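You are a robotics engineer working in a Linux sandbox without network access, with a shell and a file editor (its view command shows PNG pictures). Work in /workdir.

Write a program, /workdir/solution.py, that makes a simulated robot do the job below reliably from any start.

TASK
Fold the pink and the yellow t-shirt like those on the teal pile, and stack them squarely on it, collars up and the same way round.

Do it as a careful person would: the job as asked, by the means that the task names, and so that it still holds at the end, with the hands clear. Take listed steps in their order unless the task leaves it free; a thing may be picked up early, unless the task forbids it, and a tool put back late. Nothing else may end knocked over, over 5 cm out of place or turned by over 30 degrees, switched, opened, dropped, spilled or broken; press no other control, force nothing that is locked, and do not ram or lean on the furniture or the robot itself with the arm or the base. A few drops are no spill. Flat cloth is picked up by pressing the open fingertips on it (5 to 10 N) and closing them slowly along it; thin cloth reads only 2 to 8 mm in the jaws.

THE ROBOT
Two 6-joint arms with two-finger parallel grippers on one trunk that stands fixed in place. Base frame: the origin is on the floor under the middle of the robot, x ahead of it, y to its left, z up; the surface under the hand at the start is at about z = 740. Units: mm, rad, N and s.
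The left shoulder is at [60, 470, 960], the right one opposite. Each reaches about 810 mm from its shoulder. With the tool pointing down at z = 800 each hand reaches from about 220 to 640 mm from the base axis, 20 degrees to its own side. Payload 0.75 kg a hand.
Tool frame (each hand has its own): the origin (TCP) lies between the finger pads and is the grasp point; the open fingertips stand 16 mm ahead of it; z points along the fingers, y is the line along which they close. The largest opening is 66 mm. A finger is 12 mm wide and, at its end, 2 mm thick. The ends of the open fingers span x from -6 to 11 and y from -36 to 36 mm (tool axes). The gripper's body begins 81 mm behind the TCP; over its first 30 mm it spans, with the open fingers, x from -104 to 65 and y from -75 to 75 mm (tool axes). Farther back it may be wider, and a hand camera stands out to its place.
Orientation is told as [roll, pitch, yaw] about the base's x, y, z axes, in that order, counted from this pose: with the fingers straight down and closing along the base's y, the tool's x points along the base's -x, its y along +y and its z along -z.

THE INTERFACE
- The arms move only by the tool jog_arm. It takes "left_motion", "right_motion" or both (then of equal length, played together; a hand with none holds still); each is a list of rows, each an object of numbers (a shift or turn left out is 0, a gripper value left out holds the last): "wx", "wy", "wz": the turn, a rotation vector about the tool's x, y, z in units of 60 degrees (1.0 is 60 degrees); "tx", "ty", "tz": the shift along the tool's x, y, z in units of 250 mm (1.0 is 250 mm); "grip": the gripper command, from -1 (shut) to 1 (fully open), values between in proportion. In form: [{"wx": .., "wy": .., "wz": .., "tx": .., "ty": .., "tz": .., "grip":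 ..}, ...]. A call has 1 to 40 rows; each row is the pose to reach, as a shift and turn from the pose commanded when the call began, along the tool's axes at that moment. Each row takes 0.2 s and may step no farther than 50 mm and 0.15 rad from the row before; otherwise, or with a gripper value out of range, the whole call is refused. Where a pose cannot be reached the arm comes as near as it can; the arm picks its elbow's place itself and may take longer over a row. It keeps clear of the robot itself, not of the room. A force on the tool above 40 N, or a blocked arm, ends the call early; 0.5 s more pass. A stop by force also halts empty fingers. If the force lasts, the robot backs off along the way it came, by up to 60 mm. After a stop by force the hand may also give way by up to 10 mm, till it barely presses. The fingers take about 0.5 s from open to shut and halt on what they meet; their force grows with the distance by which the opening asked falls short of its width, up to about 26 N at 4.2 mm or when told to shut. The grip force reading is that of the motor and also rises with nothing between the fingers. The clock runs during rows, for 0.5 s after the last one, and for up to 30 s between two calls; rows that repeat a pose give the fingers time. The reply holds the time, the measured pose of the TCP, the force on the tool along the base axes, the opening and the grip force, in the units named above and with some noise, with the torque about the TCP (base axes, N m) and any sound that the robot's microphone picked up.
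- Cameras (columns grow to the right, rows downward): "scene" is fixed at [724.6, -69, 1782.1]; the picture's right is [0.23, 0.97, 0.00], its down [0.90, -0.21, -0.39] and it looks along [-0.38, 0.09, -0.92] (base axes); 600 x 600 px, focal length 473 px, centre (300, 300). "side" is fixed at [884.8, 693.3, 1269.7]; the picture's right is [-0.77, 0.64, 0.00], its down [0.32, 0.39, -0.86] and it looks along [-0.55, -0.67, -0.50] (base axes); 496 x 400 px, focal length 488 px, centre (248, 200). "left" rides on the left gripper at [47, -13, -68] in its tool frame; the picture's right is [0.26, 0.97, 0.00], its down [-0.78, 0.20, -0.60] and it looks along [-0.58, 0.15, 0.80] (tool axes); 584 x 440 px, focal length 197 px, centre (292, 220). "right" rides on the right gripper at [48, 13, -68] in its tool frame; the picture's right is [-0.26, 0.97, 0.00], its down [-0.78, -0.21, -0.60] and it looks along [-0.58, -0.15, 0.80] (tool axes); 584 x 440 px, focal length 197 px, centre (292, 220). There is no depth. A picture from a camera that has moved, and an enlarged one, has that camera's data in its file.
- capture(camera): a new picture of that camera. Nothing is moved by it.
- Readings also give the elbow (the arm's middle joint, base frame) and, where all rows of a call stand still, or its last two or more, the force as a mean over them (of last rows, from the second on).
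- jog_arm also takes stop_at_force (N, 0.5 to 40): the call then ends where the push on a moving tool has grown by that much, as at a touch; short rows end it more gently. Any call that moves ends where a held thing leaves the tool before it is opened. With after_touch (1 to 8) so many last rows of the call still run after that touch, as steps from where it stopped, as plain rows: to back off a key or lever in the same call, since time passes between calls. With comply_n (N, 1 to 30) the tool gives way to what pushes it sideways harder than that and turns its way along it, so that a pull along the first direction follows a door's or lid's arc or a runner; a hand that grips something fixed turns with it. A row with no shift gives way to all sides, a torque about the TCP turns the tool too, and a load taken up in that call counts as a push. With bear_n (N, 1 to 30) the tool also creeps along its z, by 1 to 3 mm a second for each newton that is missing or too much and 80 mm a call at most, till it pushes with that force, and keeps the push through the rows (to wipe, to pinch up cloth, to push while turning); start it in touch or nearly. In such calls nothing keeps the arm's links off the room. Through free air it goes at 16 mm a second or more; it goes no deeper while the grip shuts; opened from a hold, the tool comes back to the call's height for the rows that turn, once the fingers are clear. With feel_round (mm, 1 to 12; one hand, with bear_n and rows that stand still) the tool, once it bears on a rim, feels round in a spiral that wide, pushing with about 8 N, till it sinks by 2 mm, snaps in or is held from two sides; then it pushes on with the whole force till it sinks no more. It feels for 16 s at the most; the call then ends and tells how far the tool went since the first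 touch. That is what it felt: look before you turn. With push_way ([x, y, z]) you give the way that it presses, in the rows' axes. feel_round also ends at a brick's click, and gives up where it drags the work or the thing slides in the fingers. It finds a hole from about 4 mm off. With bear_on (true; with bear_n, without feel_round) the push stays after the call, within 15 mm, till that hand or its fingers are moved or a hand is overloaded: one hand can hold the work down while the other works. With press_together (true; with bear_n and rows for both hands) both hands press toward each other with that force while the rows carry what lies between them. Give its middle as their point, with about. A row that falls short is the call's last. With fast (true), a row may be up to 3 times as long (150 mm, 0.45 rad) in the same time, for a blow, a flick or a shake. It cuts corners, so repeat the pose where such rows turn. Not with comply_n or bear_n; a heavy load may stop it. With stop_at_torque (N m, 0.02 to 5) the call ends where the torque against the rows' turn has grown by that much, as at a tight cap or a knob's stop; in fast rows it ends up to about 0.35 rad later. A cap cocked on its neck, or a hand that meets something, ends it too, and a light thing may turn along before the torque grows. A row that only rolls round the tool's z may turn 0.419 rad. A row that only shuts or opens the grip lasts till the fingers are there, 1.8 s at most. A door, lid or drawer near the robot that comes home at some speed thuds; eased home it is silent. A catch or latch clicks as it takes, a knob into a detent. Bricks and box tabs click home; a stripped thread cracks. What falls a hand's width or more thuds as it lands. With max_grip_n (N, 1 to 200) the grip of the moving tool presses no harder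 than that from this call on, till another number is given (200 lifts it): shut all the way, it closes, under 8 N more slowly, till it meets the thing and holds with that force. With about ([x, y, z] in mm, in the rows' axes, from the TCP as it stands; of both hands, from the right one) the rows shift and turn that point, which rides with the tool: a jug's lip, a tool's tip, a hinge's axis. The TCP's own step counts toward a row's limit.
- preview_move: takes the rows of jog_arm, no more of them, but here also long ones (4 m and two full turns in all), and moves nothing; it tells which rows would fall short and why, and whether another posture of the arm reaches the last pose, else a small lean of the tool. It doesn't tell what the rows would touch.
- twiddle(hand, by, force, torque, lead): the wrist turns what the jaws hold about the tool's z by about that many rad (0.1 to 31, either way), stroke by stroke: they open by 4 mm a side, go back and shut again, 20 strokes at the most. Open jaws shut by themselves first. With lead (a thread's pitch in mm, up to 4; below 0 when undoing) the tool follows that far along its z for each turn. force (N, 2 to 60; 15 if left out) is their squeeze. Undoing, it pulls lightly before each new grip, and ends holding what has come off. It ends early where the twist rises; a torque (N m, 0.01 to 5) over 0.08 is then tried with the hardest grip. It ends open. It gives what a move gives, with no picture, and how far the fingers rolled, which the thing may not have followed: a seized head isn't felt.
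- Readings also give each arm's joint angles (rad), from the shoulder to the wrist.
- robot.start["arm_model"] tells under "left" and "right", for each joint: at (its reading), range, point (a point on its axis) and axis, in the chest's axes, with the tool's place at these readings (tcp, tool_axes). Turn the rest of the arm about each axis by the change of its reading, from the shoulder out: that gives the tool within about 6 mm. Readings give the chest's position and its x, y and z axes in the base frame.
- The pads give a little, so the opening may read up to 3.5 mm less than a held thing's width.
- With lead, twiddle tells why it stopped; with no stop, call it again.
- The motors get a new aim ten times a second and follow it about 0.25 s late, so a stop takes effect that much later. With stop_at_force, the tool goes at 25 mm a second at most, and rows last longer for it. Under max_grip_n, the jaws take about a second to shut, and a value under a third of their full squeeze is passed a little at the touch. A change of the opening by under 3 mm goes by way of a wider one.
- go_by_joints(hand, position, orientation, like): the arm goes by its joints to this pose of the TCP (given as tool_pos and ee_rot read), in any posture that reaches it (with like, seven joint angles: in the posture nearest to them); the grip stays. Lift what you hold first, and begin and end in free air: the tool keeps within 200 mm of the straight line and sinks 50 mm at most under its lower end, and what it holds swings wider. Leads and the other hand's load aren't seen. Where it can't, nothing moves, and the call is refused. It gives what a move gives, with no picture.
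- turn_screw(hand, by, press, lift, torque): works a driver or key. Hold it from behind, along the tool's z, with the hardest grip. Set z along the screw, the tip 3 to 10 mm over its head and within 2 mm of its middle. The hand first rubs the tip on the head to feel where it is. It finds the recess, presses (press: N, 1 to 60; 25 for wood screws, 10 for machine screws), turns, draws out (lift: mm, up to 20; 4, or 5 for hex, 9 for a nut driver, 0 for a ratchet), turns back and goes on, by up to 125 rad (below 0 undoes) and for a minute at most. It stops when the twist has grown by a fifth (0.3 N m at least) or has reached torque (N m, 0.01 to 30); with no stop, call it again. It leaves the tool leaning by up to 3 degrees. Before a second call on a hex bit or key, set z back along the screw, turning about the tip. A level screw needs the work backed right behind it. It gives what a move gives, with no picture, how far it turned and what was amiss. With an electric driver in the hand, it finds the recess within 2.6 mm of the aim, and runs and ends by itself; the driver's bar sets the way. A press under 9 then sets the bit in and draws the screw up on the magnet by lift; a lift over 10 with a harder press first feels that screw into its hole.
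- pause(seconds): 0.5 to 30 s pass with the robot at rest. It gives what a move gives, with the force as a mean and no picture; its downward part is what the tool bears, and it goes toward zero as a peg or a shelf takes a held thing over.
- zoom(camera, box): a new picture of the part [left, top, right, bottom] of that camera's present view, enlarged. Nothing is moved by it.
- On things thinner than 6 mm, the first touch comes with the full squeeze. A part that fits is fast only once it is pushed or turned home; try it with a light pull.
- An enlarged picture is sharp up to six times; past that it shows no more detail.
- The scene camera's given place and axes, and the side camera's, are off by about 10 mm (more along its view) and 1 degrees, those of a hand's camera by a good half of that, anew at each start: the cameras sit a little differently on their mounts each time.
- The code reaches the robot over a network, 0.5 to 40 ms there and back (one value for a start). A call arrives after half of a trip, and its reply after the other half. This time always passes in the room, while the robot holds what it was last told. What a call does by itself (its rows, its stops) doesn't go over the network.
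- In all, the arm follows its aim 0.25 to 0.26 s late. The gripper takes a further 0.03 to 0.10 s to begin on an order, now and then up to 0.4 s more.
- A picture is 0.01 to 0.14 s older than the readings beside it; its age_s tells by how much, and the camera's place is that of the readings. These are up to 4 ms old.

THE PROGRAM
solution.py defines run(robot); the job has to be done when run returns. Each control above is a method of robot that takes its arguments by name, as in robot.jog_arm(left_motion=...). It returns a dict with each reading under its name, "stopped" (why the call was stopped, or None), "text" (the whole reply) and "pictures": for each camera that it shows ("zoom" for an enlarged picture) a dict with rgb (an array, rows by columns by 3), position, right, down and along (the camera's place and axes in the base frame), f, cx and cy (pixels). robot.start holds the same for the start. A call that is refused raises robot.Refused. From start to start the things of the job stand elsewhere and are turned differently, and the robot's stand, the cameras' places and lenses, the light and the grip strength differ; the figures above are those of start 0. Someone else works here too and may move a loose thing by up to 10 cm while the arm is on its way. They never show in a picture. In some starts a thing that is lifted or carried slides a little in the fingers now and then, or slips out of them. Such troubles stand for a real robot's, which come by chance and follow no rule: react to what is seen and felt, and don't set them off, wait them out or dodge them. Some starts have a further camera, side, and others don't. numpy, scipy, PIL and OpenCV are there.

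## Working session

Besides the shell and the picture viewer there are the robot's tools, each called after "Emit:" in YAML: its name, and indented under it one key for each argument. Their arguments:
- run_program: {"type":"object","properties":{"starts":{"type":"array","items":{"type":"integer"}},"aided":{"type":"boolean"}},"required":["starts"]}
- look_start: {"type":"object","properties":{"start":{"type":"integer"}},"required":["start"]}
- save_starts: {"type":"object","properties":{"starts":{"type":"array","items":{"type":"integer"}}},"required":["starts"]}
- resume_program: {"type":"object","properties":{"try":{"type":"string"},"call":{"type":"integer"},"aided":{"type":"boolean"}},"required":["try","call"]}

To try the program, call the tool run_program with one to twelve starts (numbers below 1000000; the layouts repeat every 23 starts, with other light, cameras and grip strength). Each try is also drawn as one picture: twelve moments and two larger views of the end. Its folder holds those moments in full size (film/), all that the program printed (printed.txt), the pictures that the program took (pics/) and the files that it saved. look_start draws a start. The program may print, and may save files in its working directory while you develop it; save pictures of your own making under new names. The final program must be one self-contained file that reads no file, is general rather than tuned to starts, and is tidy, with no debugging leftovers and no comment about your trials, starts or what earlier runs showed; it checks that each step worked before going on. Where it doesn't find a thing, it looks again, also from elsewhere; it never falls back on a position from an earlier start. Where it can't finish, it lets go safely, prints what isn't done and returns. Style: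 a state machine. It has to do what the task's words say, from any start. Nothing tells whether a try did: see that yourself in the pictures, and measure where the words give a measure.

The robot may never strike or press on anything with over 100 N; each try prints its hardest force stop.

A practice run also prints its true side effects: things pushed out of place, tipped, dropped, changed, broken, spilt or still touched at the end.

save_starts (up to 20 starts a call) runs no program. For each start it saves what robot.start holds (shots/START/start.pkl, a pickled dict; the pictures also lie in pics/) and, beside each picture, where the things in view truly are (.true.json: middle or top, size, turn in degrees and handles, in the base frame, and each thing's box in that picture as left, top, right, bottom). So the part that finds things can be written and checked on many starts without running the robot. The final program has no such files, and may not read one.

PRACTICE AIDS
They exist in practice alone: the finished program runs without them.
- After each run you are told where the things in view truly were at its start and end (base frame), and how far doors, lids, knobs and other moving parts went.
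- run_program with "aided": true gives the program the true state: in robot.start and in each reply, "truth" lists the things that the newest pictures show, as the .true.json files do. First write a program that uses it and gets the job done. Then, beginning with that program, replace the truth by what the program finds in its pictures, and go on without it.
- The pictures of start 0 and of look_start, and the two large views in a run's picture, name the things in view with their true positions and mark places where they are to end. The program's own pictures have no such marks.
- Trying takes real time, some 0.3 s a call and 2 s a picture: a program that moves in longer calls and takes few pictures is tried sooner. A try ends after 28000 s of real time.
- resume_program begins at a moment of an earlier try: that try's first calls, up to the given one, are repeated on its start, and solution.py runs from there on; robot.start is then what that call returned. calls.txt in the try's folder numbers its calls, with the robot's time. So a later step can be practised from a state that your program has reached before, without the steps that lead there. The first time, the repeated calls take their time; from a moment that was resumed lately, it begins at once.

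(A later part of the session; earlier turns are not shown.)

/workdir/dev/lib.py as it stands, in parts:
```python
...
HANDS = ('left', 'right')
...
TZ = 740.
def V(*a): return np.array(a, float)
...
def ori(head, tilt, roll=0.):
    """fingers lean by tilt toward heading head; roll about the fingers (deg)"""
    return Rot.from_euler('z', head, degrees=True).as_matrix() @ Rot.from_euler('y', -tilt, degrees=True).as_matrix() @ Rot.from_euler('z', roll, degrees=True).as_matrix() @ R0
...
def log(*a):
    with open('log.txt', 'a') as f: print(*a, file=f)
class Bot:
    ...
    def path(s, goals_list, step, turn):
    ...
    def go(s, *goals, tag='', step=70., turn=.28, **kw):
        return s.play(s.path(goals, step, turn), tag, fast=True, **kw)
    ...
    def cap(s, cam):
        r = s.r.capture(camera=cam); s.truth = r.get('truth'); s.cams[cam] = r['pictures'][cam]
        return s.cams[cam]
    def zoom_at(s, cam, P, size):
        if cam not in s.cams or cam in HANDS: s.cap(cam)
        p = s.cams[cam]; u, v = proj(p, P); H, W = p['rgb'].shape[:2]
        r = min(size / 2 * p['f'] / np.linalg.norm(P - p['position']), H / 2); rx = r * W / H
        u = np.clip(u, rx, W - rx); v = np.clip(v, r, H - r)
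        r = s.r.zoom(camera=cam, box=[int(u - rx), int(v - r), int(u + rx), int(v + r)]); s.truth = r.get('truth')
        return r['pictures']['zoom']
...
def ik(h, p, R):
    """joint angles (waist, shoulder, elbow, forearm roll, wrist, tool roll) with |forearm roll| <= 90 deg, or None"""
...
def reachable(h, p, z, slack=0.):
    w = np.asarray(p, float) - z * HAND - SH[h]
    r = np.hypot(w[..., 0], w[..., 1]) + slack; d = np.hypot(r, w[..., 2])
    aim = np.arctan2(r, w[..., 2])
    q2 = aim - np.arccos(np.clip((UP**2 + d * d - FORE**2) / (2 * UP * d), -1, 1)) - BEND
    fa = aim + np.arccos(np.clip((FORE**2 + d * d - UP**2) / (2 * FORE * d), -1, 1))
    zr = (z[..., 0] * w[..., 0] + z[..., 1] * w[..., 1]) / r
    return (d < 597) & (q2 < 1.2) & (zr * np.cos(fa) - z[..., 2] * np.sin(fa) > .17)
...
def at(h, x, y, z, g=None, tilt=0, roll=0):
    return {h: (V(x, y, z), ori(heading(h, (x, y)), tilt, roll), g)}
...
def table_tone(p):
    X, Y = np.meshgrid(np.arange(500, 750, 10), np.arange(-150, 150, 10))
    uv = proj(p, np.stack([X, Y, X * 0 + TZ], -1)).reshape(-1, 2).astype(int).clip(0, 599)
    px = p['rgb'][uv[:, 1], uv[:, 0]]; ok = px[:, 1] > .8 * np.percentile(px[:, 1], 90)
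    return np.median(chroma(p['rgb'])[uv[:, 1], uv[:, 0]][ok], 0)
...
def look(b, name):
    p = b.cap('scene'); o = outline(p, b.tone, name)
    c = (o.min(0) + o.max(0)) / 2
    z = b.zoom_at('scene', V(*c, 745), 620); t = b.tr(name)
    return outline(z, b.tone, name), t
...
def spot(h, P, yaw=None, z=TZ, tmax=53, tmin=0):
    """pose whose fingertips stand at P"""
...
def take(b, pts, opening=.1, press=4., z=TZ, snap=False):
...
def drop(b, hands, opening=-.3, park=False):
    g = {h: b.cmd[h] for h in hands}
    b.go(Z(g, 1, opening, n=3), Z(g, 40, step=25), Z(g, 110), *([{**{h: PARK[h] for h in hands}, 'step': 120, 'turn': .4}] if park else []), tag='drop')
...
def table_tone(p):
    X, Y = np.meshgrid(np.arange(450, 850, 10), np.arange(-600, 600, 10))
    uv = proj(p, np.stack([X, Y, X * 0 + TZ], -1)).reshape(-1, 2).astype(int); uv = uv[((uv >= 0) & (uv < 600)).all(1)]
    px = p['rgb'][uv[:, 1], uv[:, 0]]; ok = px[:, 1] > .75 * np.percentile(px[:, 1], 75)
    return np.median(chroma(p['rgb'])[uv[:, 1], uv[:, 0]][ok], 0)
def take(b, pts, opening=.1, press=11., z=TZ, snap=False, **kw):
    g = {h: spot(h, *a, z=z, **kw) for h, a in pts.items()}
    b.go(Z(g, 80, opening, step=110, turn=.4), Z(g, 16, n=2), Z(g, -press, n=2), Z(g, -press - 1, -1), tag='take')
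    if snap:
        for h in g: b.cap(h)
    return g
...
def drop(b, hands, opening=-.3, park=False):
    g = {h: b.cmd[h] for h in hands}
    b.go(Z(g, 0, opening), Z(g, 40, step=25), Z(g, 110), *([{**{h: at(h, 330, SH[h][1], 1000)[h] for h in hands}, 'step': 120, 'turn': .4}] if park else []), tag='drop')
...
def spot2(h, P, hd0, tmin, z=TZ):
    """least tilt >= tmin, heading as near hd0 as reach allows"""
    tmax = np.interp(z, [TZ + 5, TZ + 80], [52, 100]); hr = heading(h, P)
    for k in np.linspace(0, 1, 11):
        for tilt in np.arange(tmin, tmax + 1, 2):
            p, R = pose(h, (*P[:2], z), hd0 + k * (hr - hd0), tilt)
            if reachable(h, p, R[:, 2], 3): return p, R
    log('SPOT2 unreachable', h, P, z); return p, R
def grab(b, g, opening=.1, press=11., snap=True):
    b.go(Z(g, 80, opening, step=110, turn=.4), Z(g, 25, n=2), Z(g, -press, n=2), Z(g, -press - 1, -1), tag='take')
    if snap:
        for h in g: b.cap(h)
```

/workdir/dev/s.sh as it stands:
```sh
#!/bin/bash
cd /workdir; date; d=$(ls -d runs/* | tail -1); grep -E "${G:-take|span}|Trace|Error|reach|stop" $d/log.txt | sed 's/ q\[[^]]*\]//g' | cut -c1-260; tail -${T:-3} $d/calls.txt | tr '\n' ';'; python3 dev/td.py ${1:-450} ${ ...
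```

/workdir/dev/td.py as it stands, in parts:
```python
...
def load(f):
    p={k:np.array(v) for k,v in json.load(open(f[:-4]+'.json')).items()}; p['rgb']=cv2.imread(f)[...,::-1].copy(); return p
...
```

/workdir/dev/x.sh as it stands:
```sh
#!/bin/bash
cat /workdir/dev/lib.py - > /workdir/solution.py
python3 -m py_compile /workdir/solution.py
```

Emit:
resume_program:
  try: "026_start15"
  call: 65

```text
start 15: the program ran to its end; ended at 129 s after 14 calls; force stops 0; side effects: none; picture: runs/027_start15/film.png
truly, at the start (base frame, mm): pink t-shirt middle [441.0, 371.0, 766.0], its own corners (two of the hem, then the upper outer ends) [[460.0, 367.0, 741.0], [418.0, 419.0, 741.0], [392.0, 452.0, 745.0], [516.0, 306.0, 741.0]], the middle of its top edge [426.0, 485.0, 741.0], 24% lying open; yellow t-shirt middle [434.0, -359.0, 766.0], its own corners (two of the hem, then the upper outer ends) [[421.0, -346.0, 741.0], [427.0, -413.0, 741.0], [432.0, -454.0, 745.0], [406.0, -264.0, 741.0]], the middle of its top edge [386.0, -463.0, 741.0], 24% lying open
truly, at the end (base frame, mm): pink t-shirt middle [441.0, 371.0, 766.0], its own corners (two of the hem, then the upper outer ends) [[460.0, 367.0, 741.0], [418.0, 419.0, 741.0], [392.0, 452.0, 745.0], [516.0, 306.0, 741.0]], the middle of its top edge [426.0, 485.0, 741.0], 24% lying open; yellow t-shirt middle [699.0, -445.0, 801.0], its own corners (two of the hem, then the upper outer ends) [[804.0, -478.0, 791.0], [767.0, -552.0, 793.0], [637.0, -384.0, 783.0], [704.0, -460.0, 811.0]], the middle of its top edge [761.0, -490.0, 813.0], 22% lying open; folded teal t-shirt middle [695.0, -445.0, 771.0], turned -89.0 degrees; folded teal t-shirt middle [705.0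, -441.0, 750.0], turned -91.0 degrees
```

```bash
cd /workdir && T=1 SIZE=400 Z=790 dev/s.sh 400 3
```

```text
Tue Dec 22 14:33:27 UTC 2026
[13|118.1] take(8) r:[373.6 -10.1 762.5] e[11.6  6.9 21.5] a2.6 F[-4.4 -7.5 14.7] w9.3  
79 129.4 s zoom;
```

View /workdir/view/t.png

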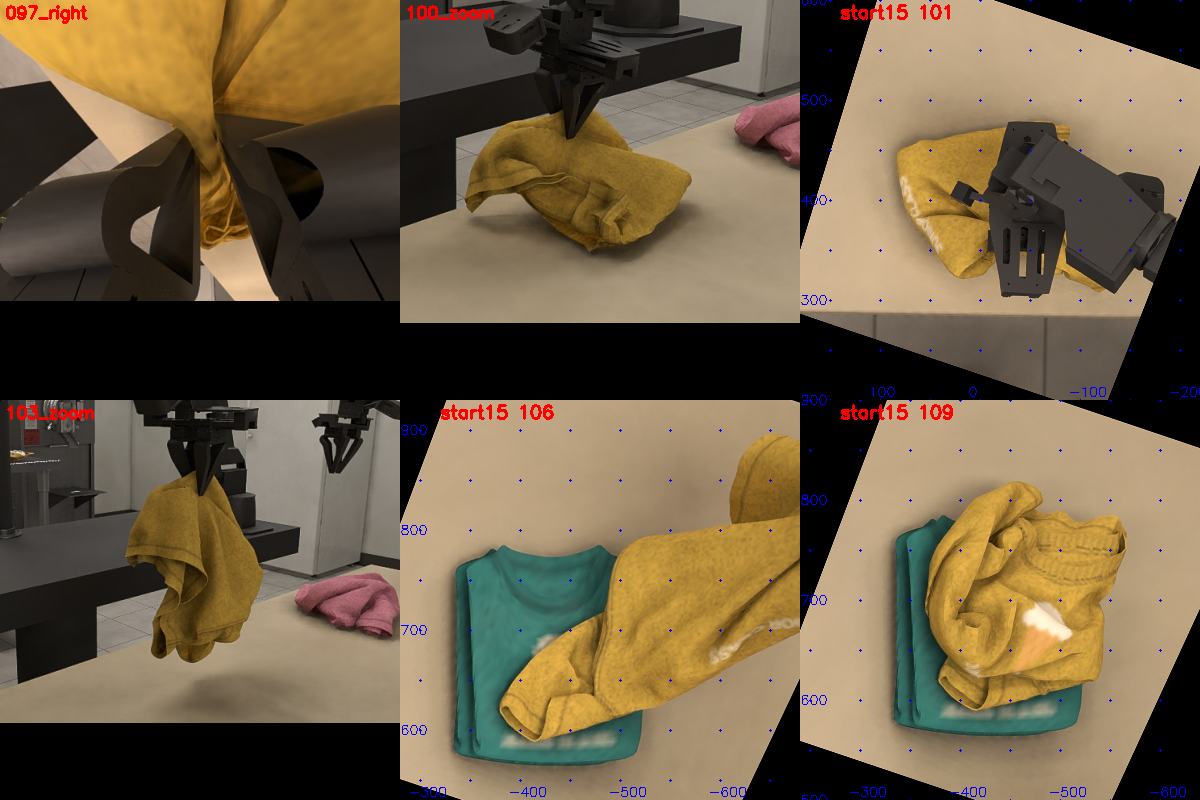

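```bash
cd /workdir
cat >> dev/lib.py <<'E'
def blade(h, P, hd, tilt, roll=90, gap=0.):
    """jaws above each other, the lower fingertip at P"""
    R = ori(hd, tilt, roll); return V(*P) - R @ V(2, -np.sign(R[2, 1] + 1e-9) * gap / 2, 16), R
E
dev/x.sh <<'E'
@guard
def run(robot):
    b=Bot(robot); b.tone=table_tone(b.cap('scene')); name='yellow'; h='left'
    take(b,{h:((435,150),90)}); b.go({h:spot(h,(435,255),90,TZ+6),'step':40}); drop(b,[h],park=True)
    O,t=look(b,name)
    ys=[O[np.abs(O[:,0]-x)<5][:,1].min()+14 for x in (360,492)]; log('span',ys)
    P=lambda y,z,xn=360,xf=488,**k:{'left':spot2('left',(xn,y+ys[0]-np.mean(ys)),-75,46,TZ+z),'right':spot2('right',(xf,y+ys[1]-np.mean(ys)),70,30,TZ+z),**k}
    y0=np.mean(ys)
    grab(b,P(y0,0),.3)
    b.go(P(y0-20,40),P(y0-20,130),P(y0-10,180),tag='lift'); b.zoom_at('side',V(440,-50,880),500)
    O,t=look(b,name); yc=O[:,1].max()-35; log('span',yc)
    b.go(*[P(yc-(yc-y0+10)*(1-np.sin(a)),180*np.cos(a)+18*np.sin(a),step=45) for a in np.radians([20,40,60,75,90])],tag='fold')
    b.zoom_at('side',V(440,0,850),500)
    drop(b,HANDS,park=True); look(b,name)
E
```

```text
(no output)
```

Emit:
resume_program:
  try: "024_start15"
  call: 51

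```text
start 15: the program ran to its end; ended at 114 s after 19 calls; force stops 0; side effects: none; picture: runs/028_start15/film.png
truly, at the start (base frame, mm): pink t-shirt middle [441.0, 371.0, 766.0], its own corners (two of the hem, then the upper outer ends) [[460.0, 367.0, 741.0], [418.0, 419.0, 741.0], [392.0, 452.0, 745.0], [516.0, 306.0, 741.0]], the middle of its top edge [426.0, 485.0, 741.0], 24% lying open; yellow t-shirt middle [434.0, -359.0, 766.0], its own corners (two of the hem, then the upper outer ends) [[421.0, -346.0, 741.0], [427.0, -413.0, 741.0], [432.0, -454.0, 745.0], [406.0, -264.0, 741.0]], the middle of its top edge [386.0, -463.0, 741.0], 24% lying open
truly, at the end (base frame, mm): pink t-shirt middle [441.0, 371.0, 766.0], its own corners (two of the hem, then the upper outer ends) [[460.0, 367.0, 741.0], [418.0, 419.0, 741.0], [392.0, 452.0, 745.0], [516.0, 306.0, 741.0]], the middle of its top edge [426.0, 485.0, 741.0], 24% lying open; yellow t-shirt middle [432.0, 116.0, 755.0], its own corners (two of the hem, then the upper outer ends) [[424.0, 167.0, 745.0], [535.0, 149.0, 753.0], [507.0, 123.0, 766.0], [452.0, 184.0, 758.0]], the middle of its top edge [450.0, 137.0, 762.0], 25% lying open; folded teal t-shirt middle [695.0, -445.0, 771.0], turned -89.0 degrees; folded teal t-shirt middle [705.0, -441.0, 750.0], turned -91.0 degrees
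```

```bash
cd /workdir && T=4 SIZE=500 dev/s.sh 400 4
```

```text
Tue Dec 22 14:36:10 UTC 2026
[5|99.4] take(9) l:[439.5 145.4 757.2] e[ 2.5 -4.6 13.2] a1.2 F[-8.3  6.5 16.3] w2.5  
span [np.float64(-131.8155783032976), np.float64(-147.97482851209782)]
[31|106.4] take(11) l:[ 367.5 -132.3  761.5] e[ 8.5 -4.2 14.5] a1.5 F[-6.7  9.9 12. ] w4.0 r:[ 488.4 -142.1  758.1] e[-0.1  4.4 10.7] a1.3 F[-7.7 -4.4 10.2] w4.1  
span 136.68372566026338
SPOT2 unreachable left (360, np.float64(106.36905445889536)) 845.5884572681199
SPOT2 unreachable left (360, np.float64(134.998410553709)) 803.974092991657
SPOT2 unreachable left (360, np.float64(144.76335076466347)) 758.0
67 111.2 s zoom;68 114.4 s jog_arm;69 114.4 s capture;70 114.5 s zoom;
```

View /workdir/view/t.png

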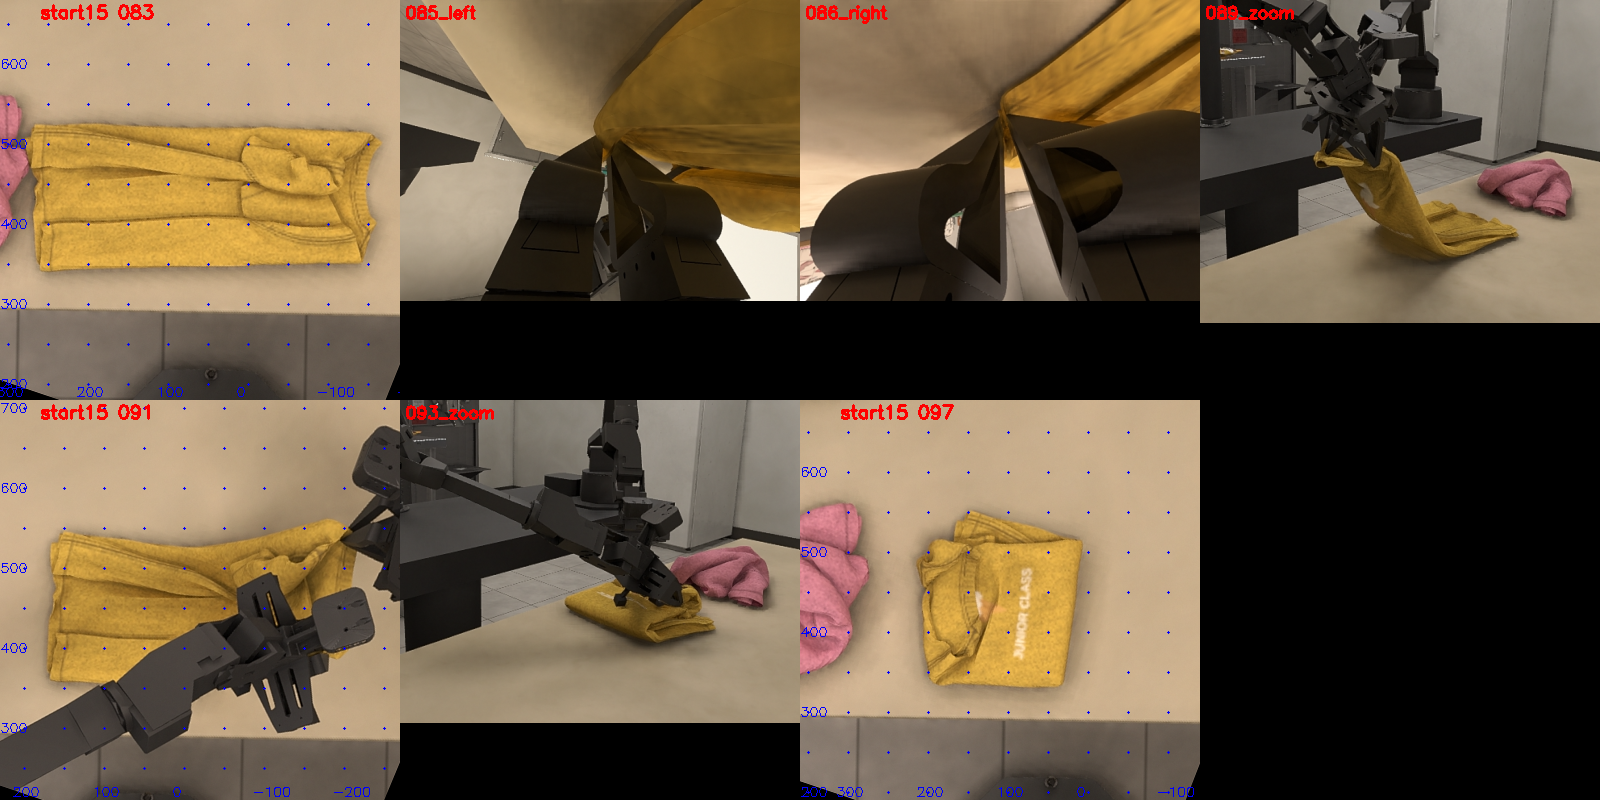

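```bash
cd /workdir && cat > dev/e_tr.py <<'E'
@guard
def run(robot):
    b=Bot(robot); b.tone=table_tone(b.cap('scene')); name='yellow'; h='right'
    B=lambda y,z,g=None,**k:{h:(*blade(h,(422,y,TZ+z),83,55,90,55),g),**k}
    b.go(B(-10,90,.67),B(-5,20),B(0,-3,n=2),B(48,-3,step=16),tag='take'); b.cap(h); b.zoom_at('side',V(425,40,770),300)
    b.go(B(48,-2,-1),tag='take'); b.cap(h)
    b.go({h:blade(h,(425,30,TZ+80),83,70),'step':35},{h:blade(h,(440,-20,TZ+220),75,85),'step':45}); b.zoom_at('side',V(440,20,880),450)
    y=-445
    b.go({h:blade(h,(700,y,782+215),0,85)},{'n':3}); b.cap(h); b.zoom_at('scene',V(740,y,850),450)
    b.go(*[{h:blade(h,(x,y,782+z),0,t),'step':35} for x,z,t in ((690,160,85),(650,100,80),(615,45,70),(608,12,62))],tag='lay'); b.cap(h)
    b.go({h:(*blade(h,(604,y,782+8),0,62,90,36),.1),'n':3},{h:blade(h,(550,y,782+10),0,62,90,36),'step':25},{h:blade(h,(530,y,782+120),0,60)},at(h,330,-470,1000)); b.zoom_at('scene',V(695,y,790),400)
E
dev/x.sh < dev/e_tr.py
```

```text
(no output)
```

Emit:
resume_program:
  try: "028_start15"
  call: 68

```text
start 15: the program ran to its end; ended at 128 s after 16 calls; force stops 0; side effects: none; picture: runs/029_start15/film.png
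truly, at the start (base frame, mm): pink t-shirt middle [441.0, 371.0, 766.0], its own corners (two of the hem, then the upper outer ends) [[460.0, 367.0, 741.0], [418.0, 419.0, 741.0], [392.0, 452.0, 745.0], [516.0, 306.0, 741.0]], the middle of its top edge [426.0, 485.0, 741.0], 24% lying open; yellow t-shirt middle [434.0, -359.0, 766.0], its own corners (two of the hem, then the upper outer ends) [[421.0, -346.0, 741.0], [427.0, -413.0, 741.0], [432.0, -454.0, 745.0], [406.0, -264.0, 741.0]], the middle of its top edge [386.0, -463.0, 741.0], 24% lying open
truly, at the end (base frame, mm): pink t-shirt middle [441.0, 371.0, 766.0], its own corners (two of the hem, then the upper outer ends) [[460.0, 367.0, 741.0], [418.0, 419.0, 741.0], [392.0, 452.0, 745.0], [516.0, 306.0, 741.0]], the middle of its top edge [426.0, 485.0, 741.0], 24% lying open; yellow t-shirt middle [432.0, 116.0, 755.0], its own corners (two of the hem, then the upper outer ends) [[424.0, 167.0, 745.0], [535.0, 149.0, 753.0], [507.0, 123.0, 766.0], [452.0, 184.0, 758.0]], the middle of its top edge [450.0, 137.0, 762.0], 25% lying open; folded teal t-shirt middle [639.0, -447.0, 771.0], turned -92.0 degrees; folded teal t-shirt middle [656.0, -443.0, 750.0], turned -93.0 degrees
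```

```bash
cd /workdir && G=" r:" T=1 SIZE=400 Z=790 dev/s.sh 400 4
```

```text
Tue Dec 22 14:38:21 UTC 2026
[0|114.4] sync l:[327.7 466.4 994.9] e[-2.3 -3.6 -5.1] a1.4 F[-0.5 -0.4 -4.8] w22.8 r:[ 327.9 -467.   994.2] e[-2.1  3.  -5.8] a1.3 F[ 2.8  0.5 -1.5] w23.0  
[2|117.2] take(19) r:[416.1 -27.2 871.5] e[ -4.2 -78.1 102.8] a8.0 F[-7.7 -7.9  1.7] w55.0  ['right hand out of reach, approached as far as the arm can: row 11 (row 11: joint 6 at its end (1 is at the shoulder); short by 20.0 mm and 0.14 rad)']
[5|118.3] take(2) r:[420.2  21.9 814.1] e[ -0.1 -29.   44.4] a3.5 F[-9.  -8.9  4. ] w0.2  ['right hand out of reach, approached as far as the arm can: row 2 (row 2: joint 6 at its end (1 is at the shoulder); short by 54.0 mm and 0.07 rad)']
[6|119.1] (5) r:[419.6  21.  819. ] e[ -14.3   55.9 -142.4] a15.1 F[-9.8 -7.7  3.3] w0.2  ['right hand out of reach, approached as far as the arm can: row 1 (row 1: joint 6 at its end (1 is at the shoulder); short by 7.0 mm and 0.052 rad)']
[8|122.1] (12) r:[ 680.3 -448.   986.8] e[ -3.8  -5.  -11.6] a2.0 F[-13.1  -1.7  -1.5] w0.2  
[12|124.6] lay(8) r:[ 593.6 -443.7  799.6] e[-0.3 -0.7 -1.9] a1.7 F[-2.3 -0.6  5.5] w0.2  
[16|128.3] (15) r:[ 325.2 -469.3  987.8] e[ -4.8   0.7 -12.2] a2.0 F[ 0.4  0.7 -4.9] w35.8  
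84 128.3 s zoom;
```

View /workdir/view/t.png

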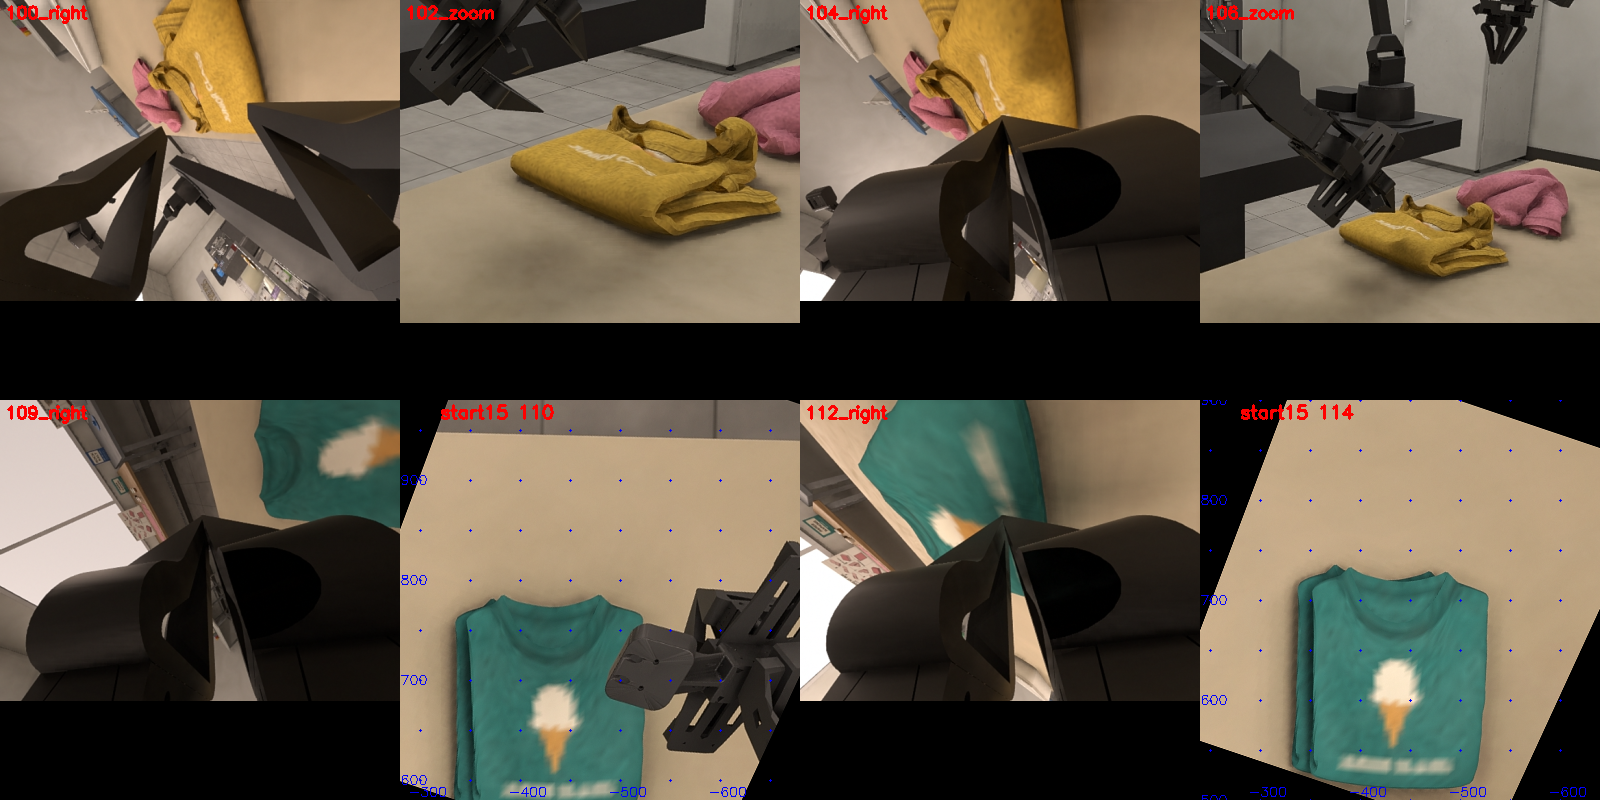

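```bash
cd /workdir
python3 - <<'E'
import sys,pickle;sys.path.insert(0,'dev');from lib import *
s=pickle.load(open('shots/15/start.pkl','rb')); m=s['arm_model']['right']
print([j['range'] for j in (m['joints'] if 'joints' in m else m)])
np.set_printoptions(precision=2)
for a in ((83,55,90),(83,55,-90),(70,55,-90),(70,55,90)): print(ik('right',*blade('right',(422,20,740),*a)))
for a in ((0,62,90),(0,62,-90)): print(ik('right',*blade('right',(600,-445,790),*a)))
E
grep -o "q\[[^]]*\]" runs/029_start15/log.txt | tr '\n' ' '; sed -i 's/83,55,90,55/83,55,-90,55/; s/62,90,36/62,-90,36/g; s/782+8)/782+16)/; s/782+10)/782+18)/; s/(608,12,62)/(608,22,62)/' dev/e_tr.py; sed -i 's/def blade(h, P, hd, tilt, roll=90/def blade(h, P, hd, tilt, roll=-90/' dev/lib.py; dev/x.sh < dev/e_tr.py
```

```text
q[0.019, 1.347, -0.003] q[0.024, 1.337, -0.01] q[1.183, 0.546, -3.047] q[1.154, 0.541, -3.054] q[1.164, 0.593, -3.054] q[-0.208, 0.18, -1.335] q[-0.222, 0.157, -1.297] q[0.028, 1.33, -0.033] Traceback (most recent call last):
  File "<stdin>", line 3, in <module>
TypeError: string indices must be integers, not 'str'
```

```bash
cd /workdir && python3 - <<'E'
import sys,pickle;sys.path.insert(0,'dev');from lib import *
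s=pickle.load(open('shots/15/start.pkl','rb')); m=s['arm_model']['right']
print(str(m)[:900])
np.set_printoptions(precision=2)
for a in ((83,55,90),(83,55,-90),(70,55,-90),(70,55,90)): print(ik('right',*blade('right',(422,20,740),*a)))
for a in ((0,62,90),(0,62,-90)): print(ik('right',*blade('right',(600,-445,790),*a)))
E
```

```text
{'at': [0.9622, 0.54664, 0.0, 1.09153, 0.0014, 1.52751, 0.95243], 'range': [[-3.05433, 3.05433], [-1.81514, 1.22173], [0.0, 0.0], [0.03491, 3.10669], [-3.05433, 3.05433], [-1.8326, 2.19911], [-3.05433, 3.05433]], 'point': [[60.0, -470.0, -48.1], [60.0, -470.0, 0.0], [60.0, -470.0, 0.0], [178.2, -300.3, 225.3], [292.3, -136.6, 211.8], [349.4, -54.7, 205.1], [347.8, -56.7, 100.4]], 'axis': [[0.0, 0.0, 1.0], [-0.8205, 0.5717, 0.0], [0.0, 0.0, 0.0], [-0.8205, 0.5717, 0.0], [0.5704, 0.8186, -0.0674], [-0.8204, 0.5718, 0.0014], [-0.015, -0.019, -0.9997]], 'slides': [False, False, False, False, False, False, False], 'tcp': [346.5, -58.5, 5.4], 'tool_axes': [[-0.9999, -0.0087, 0.0143], [-0.009, 0.9998, -0.0189], [-0.0142, -0.019, -0.9997]]}
[ 0.75  0.91  1.55 -1.34 -0.57 -0.73]
[ 0.74  0.91  1.54 -1.35 -0.58  2.43]
[ 0.82  0.87  1.65 -0.86 -0.44  2.14]
[ 0.83  0.87  1.66 -0.84 -0.44 -1.01]
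[ 0.08  0.64  2.08  0.11 -0.66 -1.62]
[ 0.07  0.64  2.08  0.09 -0.66  1.53]
```

```bash
cd /workdir && cat >> dev/lib.py <<'E'
_lean = lean
RAW = [False]
def lean(h, p, R): return R if RAW[0] else _lean(h, p, R)
def blade2(h, P, hd, roll=-90, gap=0., tmax=85):
    """most tilt the wrist allows"""
    for tilt in np.arange(tmax, -20, -1.):
        p, R = blade(h, P, hd, tilt, roll, gap)
        if reachable(h, p, R[:, 2], 2): return p, R
    log('BLADE unreachable', P); return blade(h, P, hd, 60, roll, gap)
E
cat > dev/e_tr.py <<'E'
@guard
def run(robot):
    b=Bot(robot); b.tone=table_tone(b.cap('scene')); name='yellow'; h='right'
    B=lambda y,z,g=None,**k:{h:(*blade(h,(422,y,TZ+z),83,55,-90,55),g),**k}
    b.go({h:blade(h,(422,-150,900),83,0)}); RAW[0]=True
    b.go(B(-10,90,.67),B(-5,20),B(0,-3,n=2),B(48,-3,step=16),tag='take'); b.cap(h); b.zoom_at('side',V(425,40,770),300)
    b.go(B(48,-2,-1),tag='take'); b.cap(h)
    b.go({h:blade(h,(425,30,TZ+80),83,60),'step':35},{h:blade(h,(440,-20,TZ+240),83,55),'step':45}); b.zoom_at('side',V(440,20,880),450)
    b.go({h:blade(h,(480,-200,TZ+270),83,0),'step':45}); RAW[0]=False; b.zoom_at('side',V(480,-200,900),450)
    y=-445
    b.go({h:blade2(h,(780,y,782+225),0)},{'n':3}); b.zoom_at('scene',V(740,y,850),450)
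    b.go(*[{h:blade2(h,(x,y,782+z),0),'step':35} for x,z in ((750,170),(690,110),(630,55),(608,22))],tag='lay'); b.cap(h)
    p,R=b.cmd[h]
    b.go({h:(p,R,.1)},{h:(p-R[:,2]*50,R),'step':25},at(h,330,-470,1000)); b.zoom_at('scene',V(695,y,790),400)
E
dev/x.sh < dev/e_tr.py
```

```text
(no output)
```

Emit:
resume_program:
  try: "028_start15"
  call: 68

```text
start 15: the program ran to its end; ended at 132 s after 18 calls; force stops 0; side effects: none; picture: runs/030_start15/film.png
truly, at the start (base frame, mm): pink t-shirt middle [441.0, 371.0, 766.0], its own corners (two of the hem, then the upper outer ends) [[460.0, 367.0, 741.0], [418.0, 419.0, 741.0], [392.0, 452.0, 745.0], [516.0, 306.0, 741.0]], the middle of its top edge [426.0, 485.0, 741.0], 24% lying open; yellow t-shirt middle [434.0, -359.0, 766.0], its own corners (two of the hem, then the upper outer ends) [[421.0, -346.0, 741.0], [427.0, -413.0, 741.0], [432.0, -454.0, 745.0], [406.0, -264.0, 741.0]], the middle of its top edge [386.0, -463.0, 741.0], 24% lying open
truly, at the end (base frame, mm): pink t-shirt middle [441.0, 371.0, 766.0], its own corners (two of the hem, then the upper outer ends) [[460.0, 367.0, 741.0], [418.0, 419.0, 741.0], [392.0, 452.0, 745.0], [516.0, 306.0, 741.0]], the middle of its top edge [426.0, 485.0, 741.0], 24% lying open; yellow t-shirt middle [698.0, -437.0, 797.0], its own corners (two of the hem, then the upper outer ends) [[770.0, -416.0, 790.0], [740.0, -502.0, 787.0], [740.0, -477.0, 791.0], [718.0, -345.0, 745.0]], the middle of its top edge [819.0, -470.0, 797.0], 28% lying open; folded teal t-shirt middle [695.0, -445.0, 771.0], turned -89.0 degrees; folded teal t-shirt middle [705.0, -441.0, 750.0], turned -91.0 degrees
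```

```bash
cd /workdir && G=" r:" T=1 SIZE=400 Z=790 dev/s.sh 400 4
```

```text
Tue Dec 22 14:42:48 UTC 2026
[0|114.4] sync l:[327.7 466.4 994.9] e[-2.3 -3.6 -5.1] a1.4 F[-0.5 -0.4 -4.8] w22.8 r:[ 327.9 -467.   994.2] e[-2.1  3.  -5.8] a1.3 F[ 2.8  0.5 -1.5] w23.0  
[2|116.0] (5) r:[ 420.9 -151.9  917.5] e[-3.1 -1.7  1.5] a0.8 F[-8.6 -7.9 -1.4] w23.0  
[8|119.0] take(12) r:[425.4  48.6 772.2] e[ 1.1 -1.8  3.5] a0.3 F[ -8.4 -10.6   5.5] w54.9  
[19|120.5] take(1) r:[425.9  49.2 771.9] e[ 1.6 -1.2  2.2] a0.2 F[-8.1 -7.6  5. ] w4.6  
[32|122.3] (6) r:[436.6 -33.6 975.3] e[ -3.8  -0.3 -13.9] a1.5 F[-2.  -0.6 -6.5] w4.6  
[41|123.7] (4) r:[ 478.2 -198.3 1026.4] e[-3.8  1.9  0.4] a1.3 F[-14.3  -8.5  -6.1] w4.1  
[55|126.3] (10) r:[ 762.5 -445.1 1002.6] e[ -2.8   1.9 -10.7] a2.0 F[-16.5  -1.7   0. ] w4.0  
[72|129.0] lay(10) r:[ 602.2 -445.2  819.4] e[3.6 1.8 2.5] a1.7 F[5.6 1.2 2.5] w4.1  
[81|131.8] (10) r:[ 332.6 -470.1  997.2] e[ 2.6 -0.1 -2.8] a1.7 F[ 7.8 -0.9  2.2] w36.2  
86 131.8 s zoom;
```

View /workdir/view/t.png

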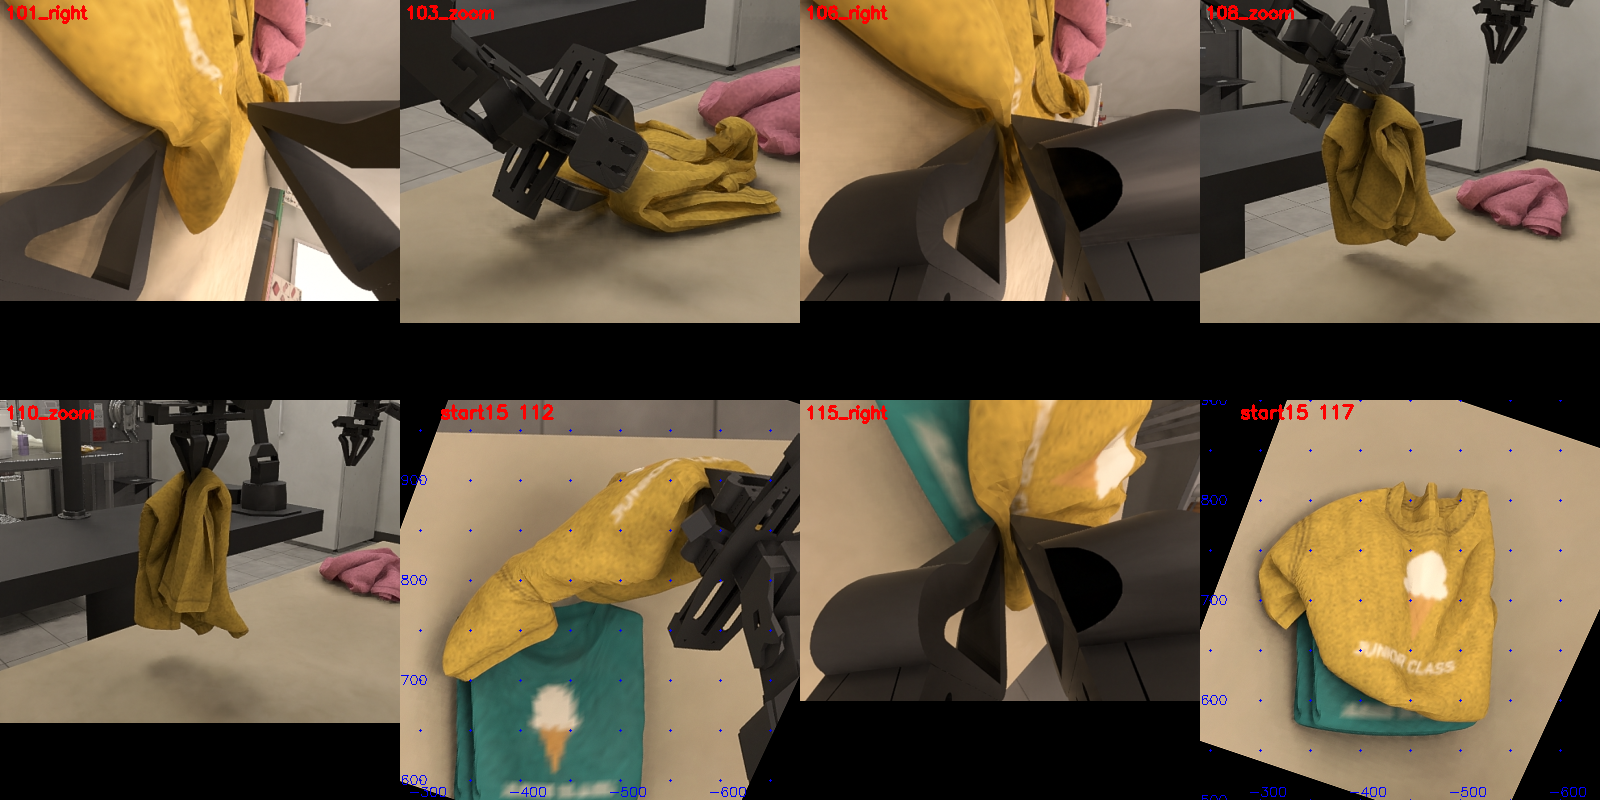

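```bash
cd /workdir && ls dev runs && wc -l dev/lib.py
```

```text
dev:
e_pinch.py
e_tr.py
grid.py
lib.py
mont.py
reg.py
s.sh
td.py
tile.py
top.py
vp.py
x.sh

runs:
003_start0
004_start0
005_start0
006_start15
006_start2
006_start7
007_start1
007_start15
007_start17
007_start2
007_start5
007_start7
008_start2
009_start2
010_start2
011_start2
012_start11
012_start13
012_start14
012_start15
012_start16
012_start17
012_start2
012_start29
012_start31
012_start5
012_start6
012_start8
013_start15
014_start15
015_start15
016_start15
017_start15
018_start15
019_start15
020_start15
021_start15
022_start15
023_start15
024_start15
025_start15
026_start15
027_start15
028_start15
029_start15
030_start15
374 dev/lib.py
```

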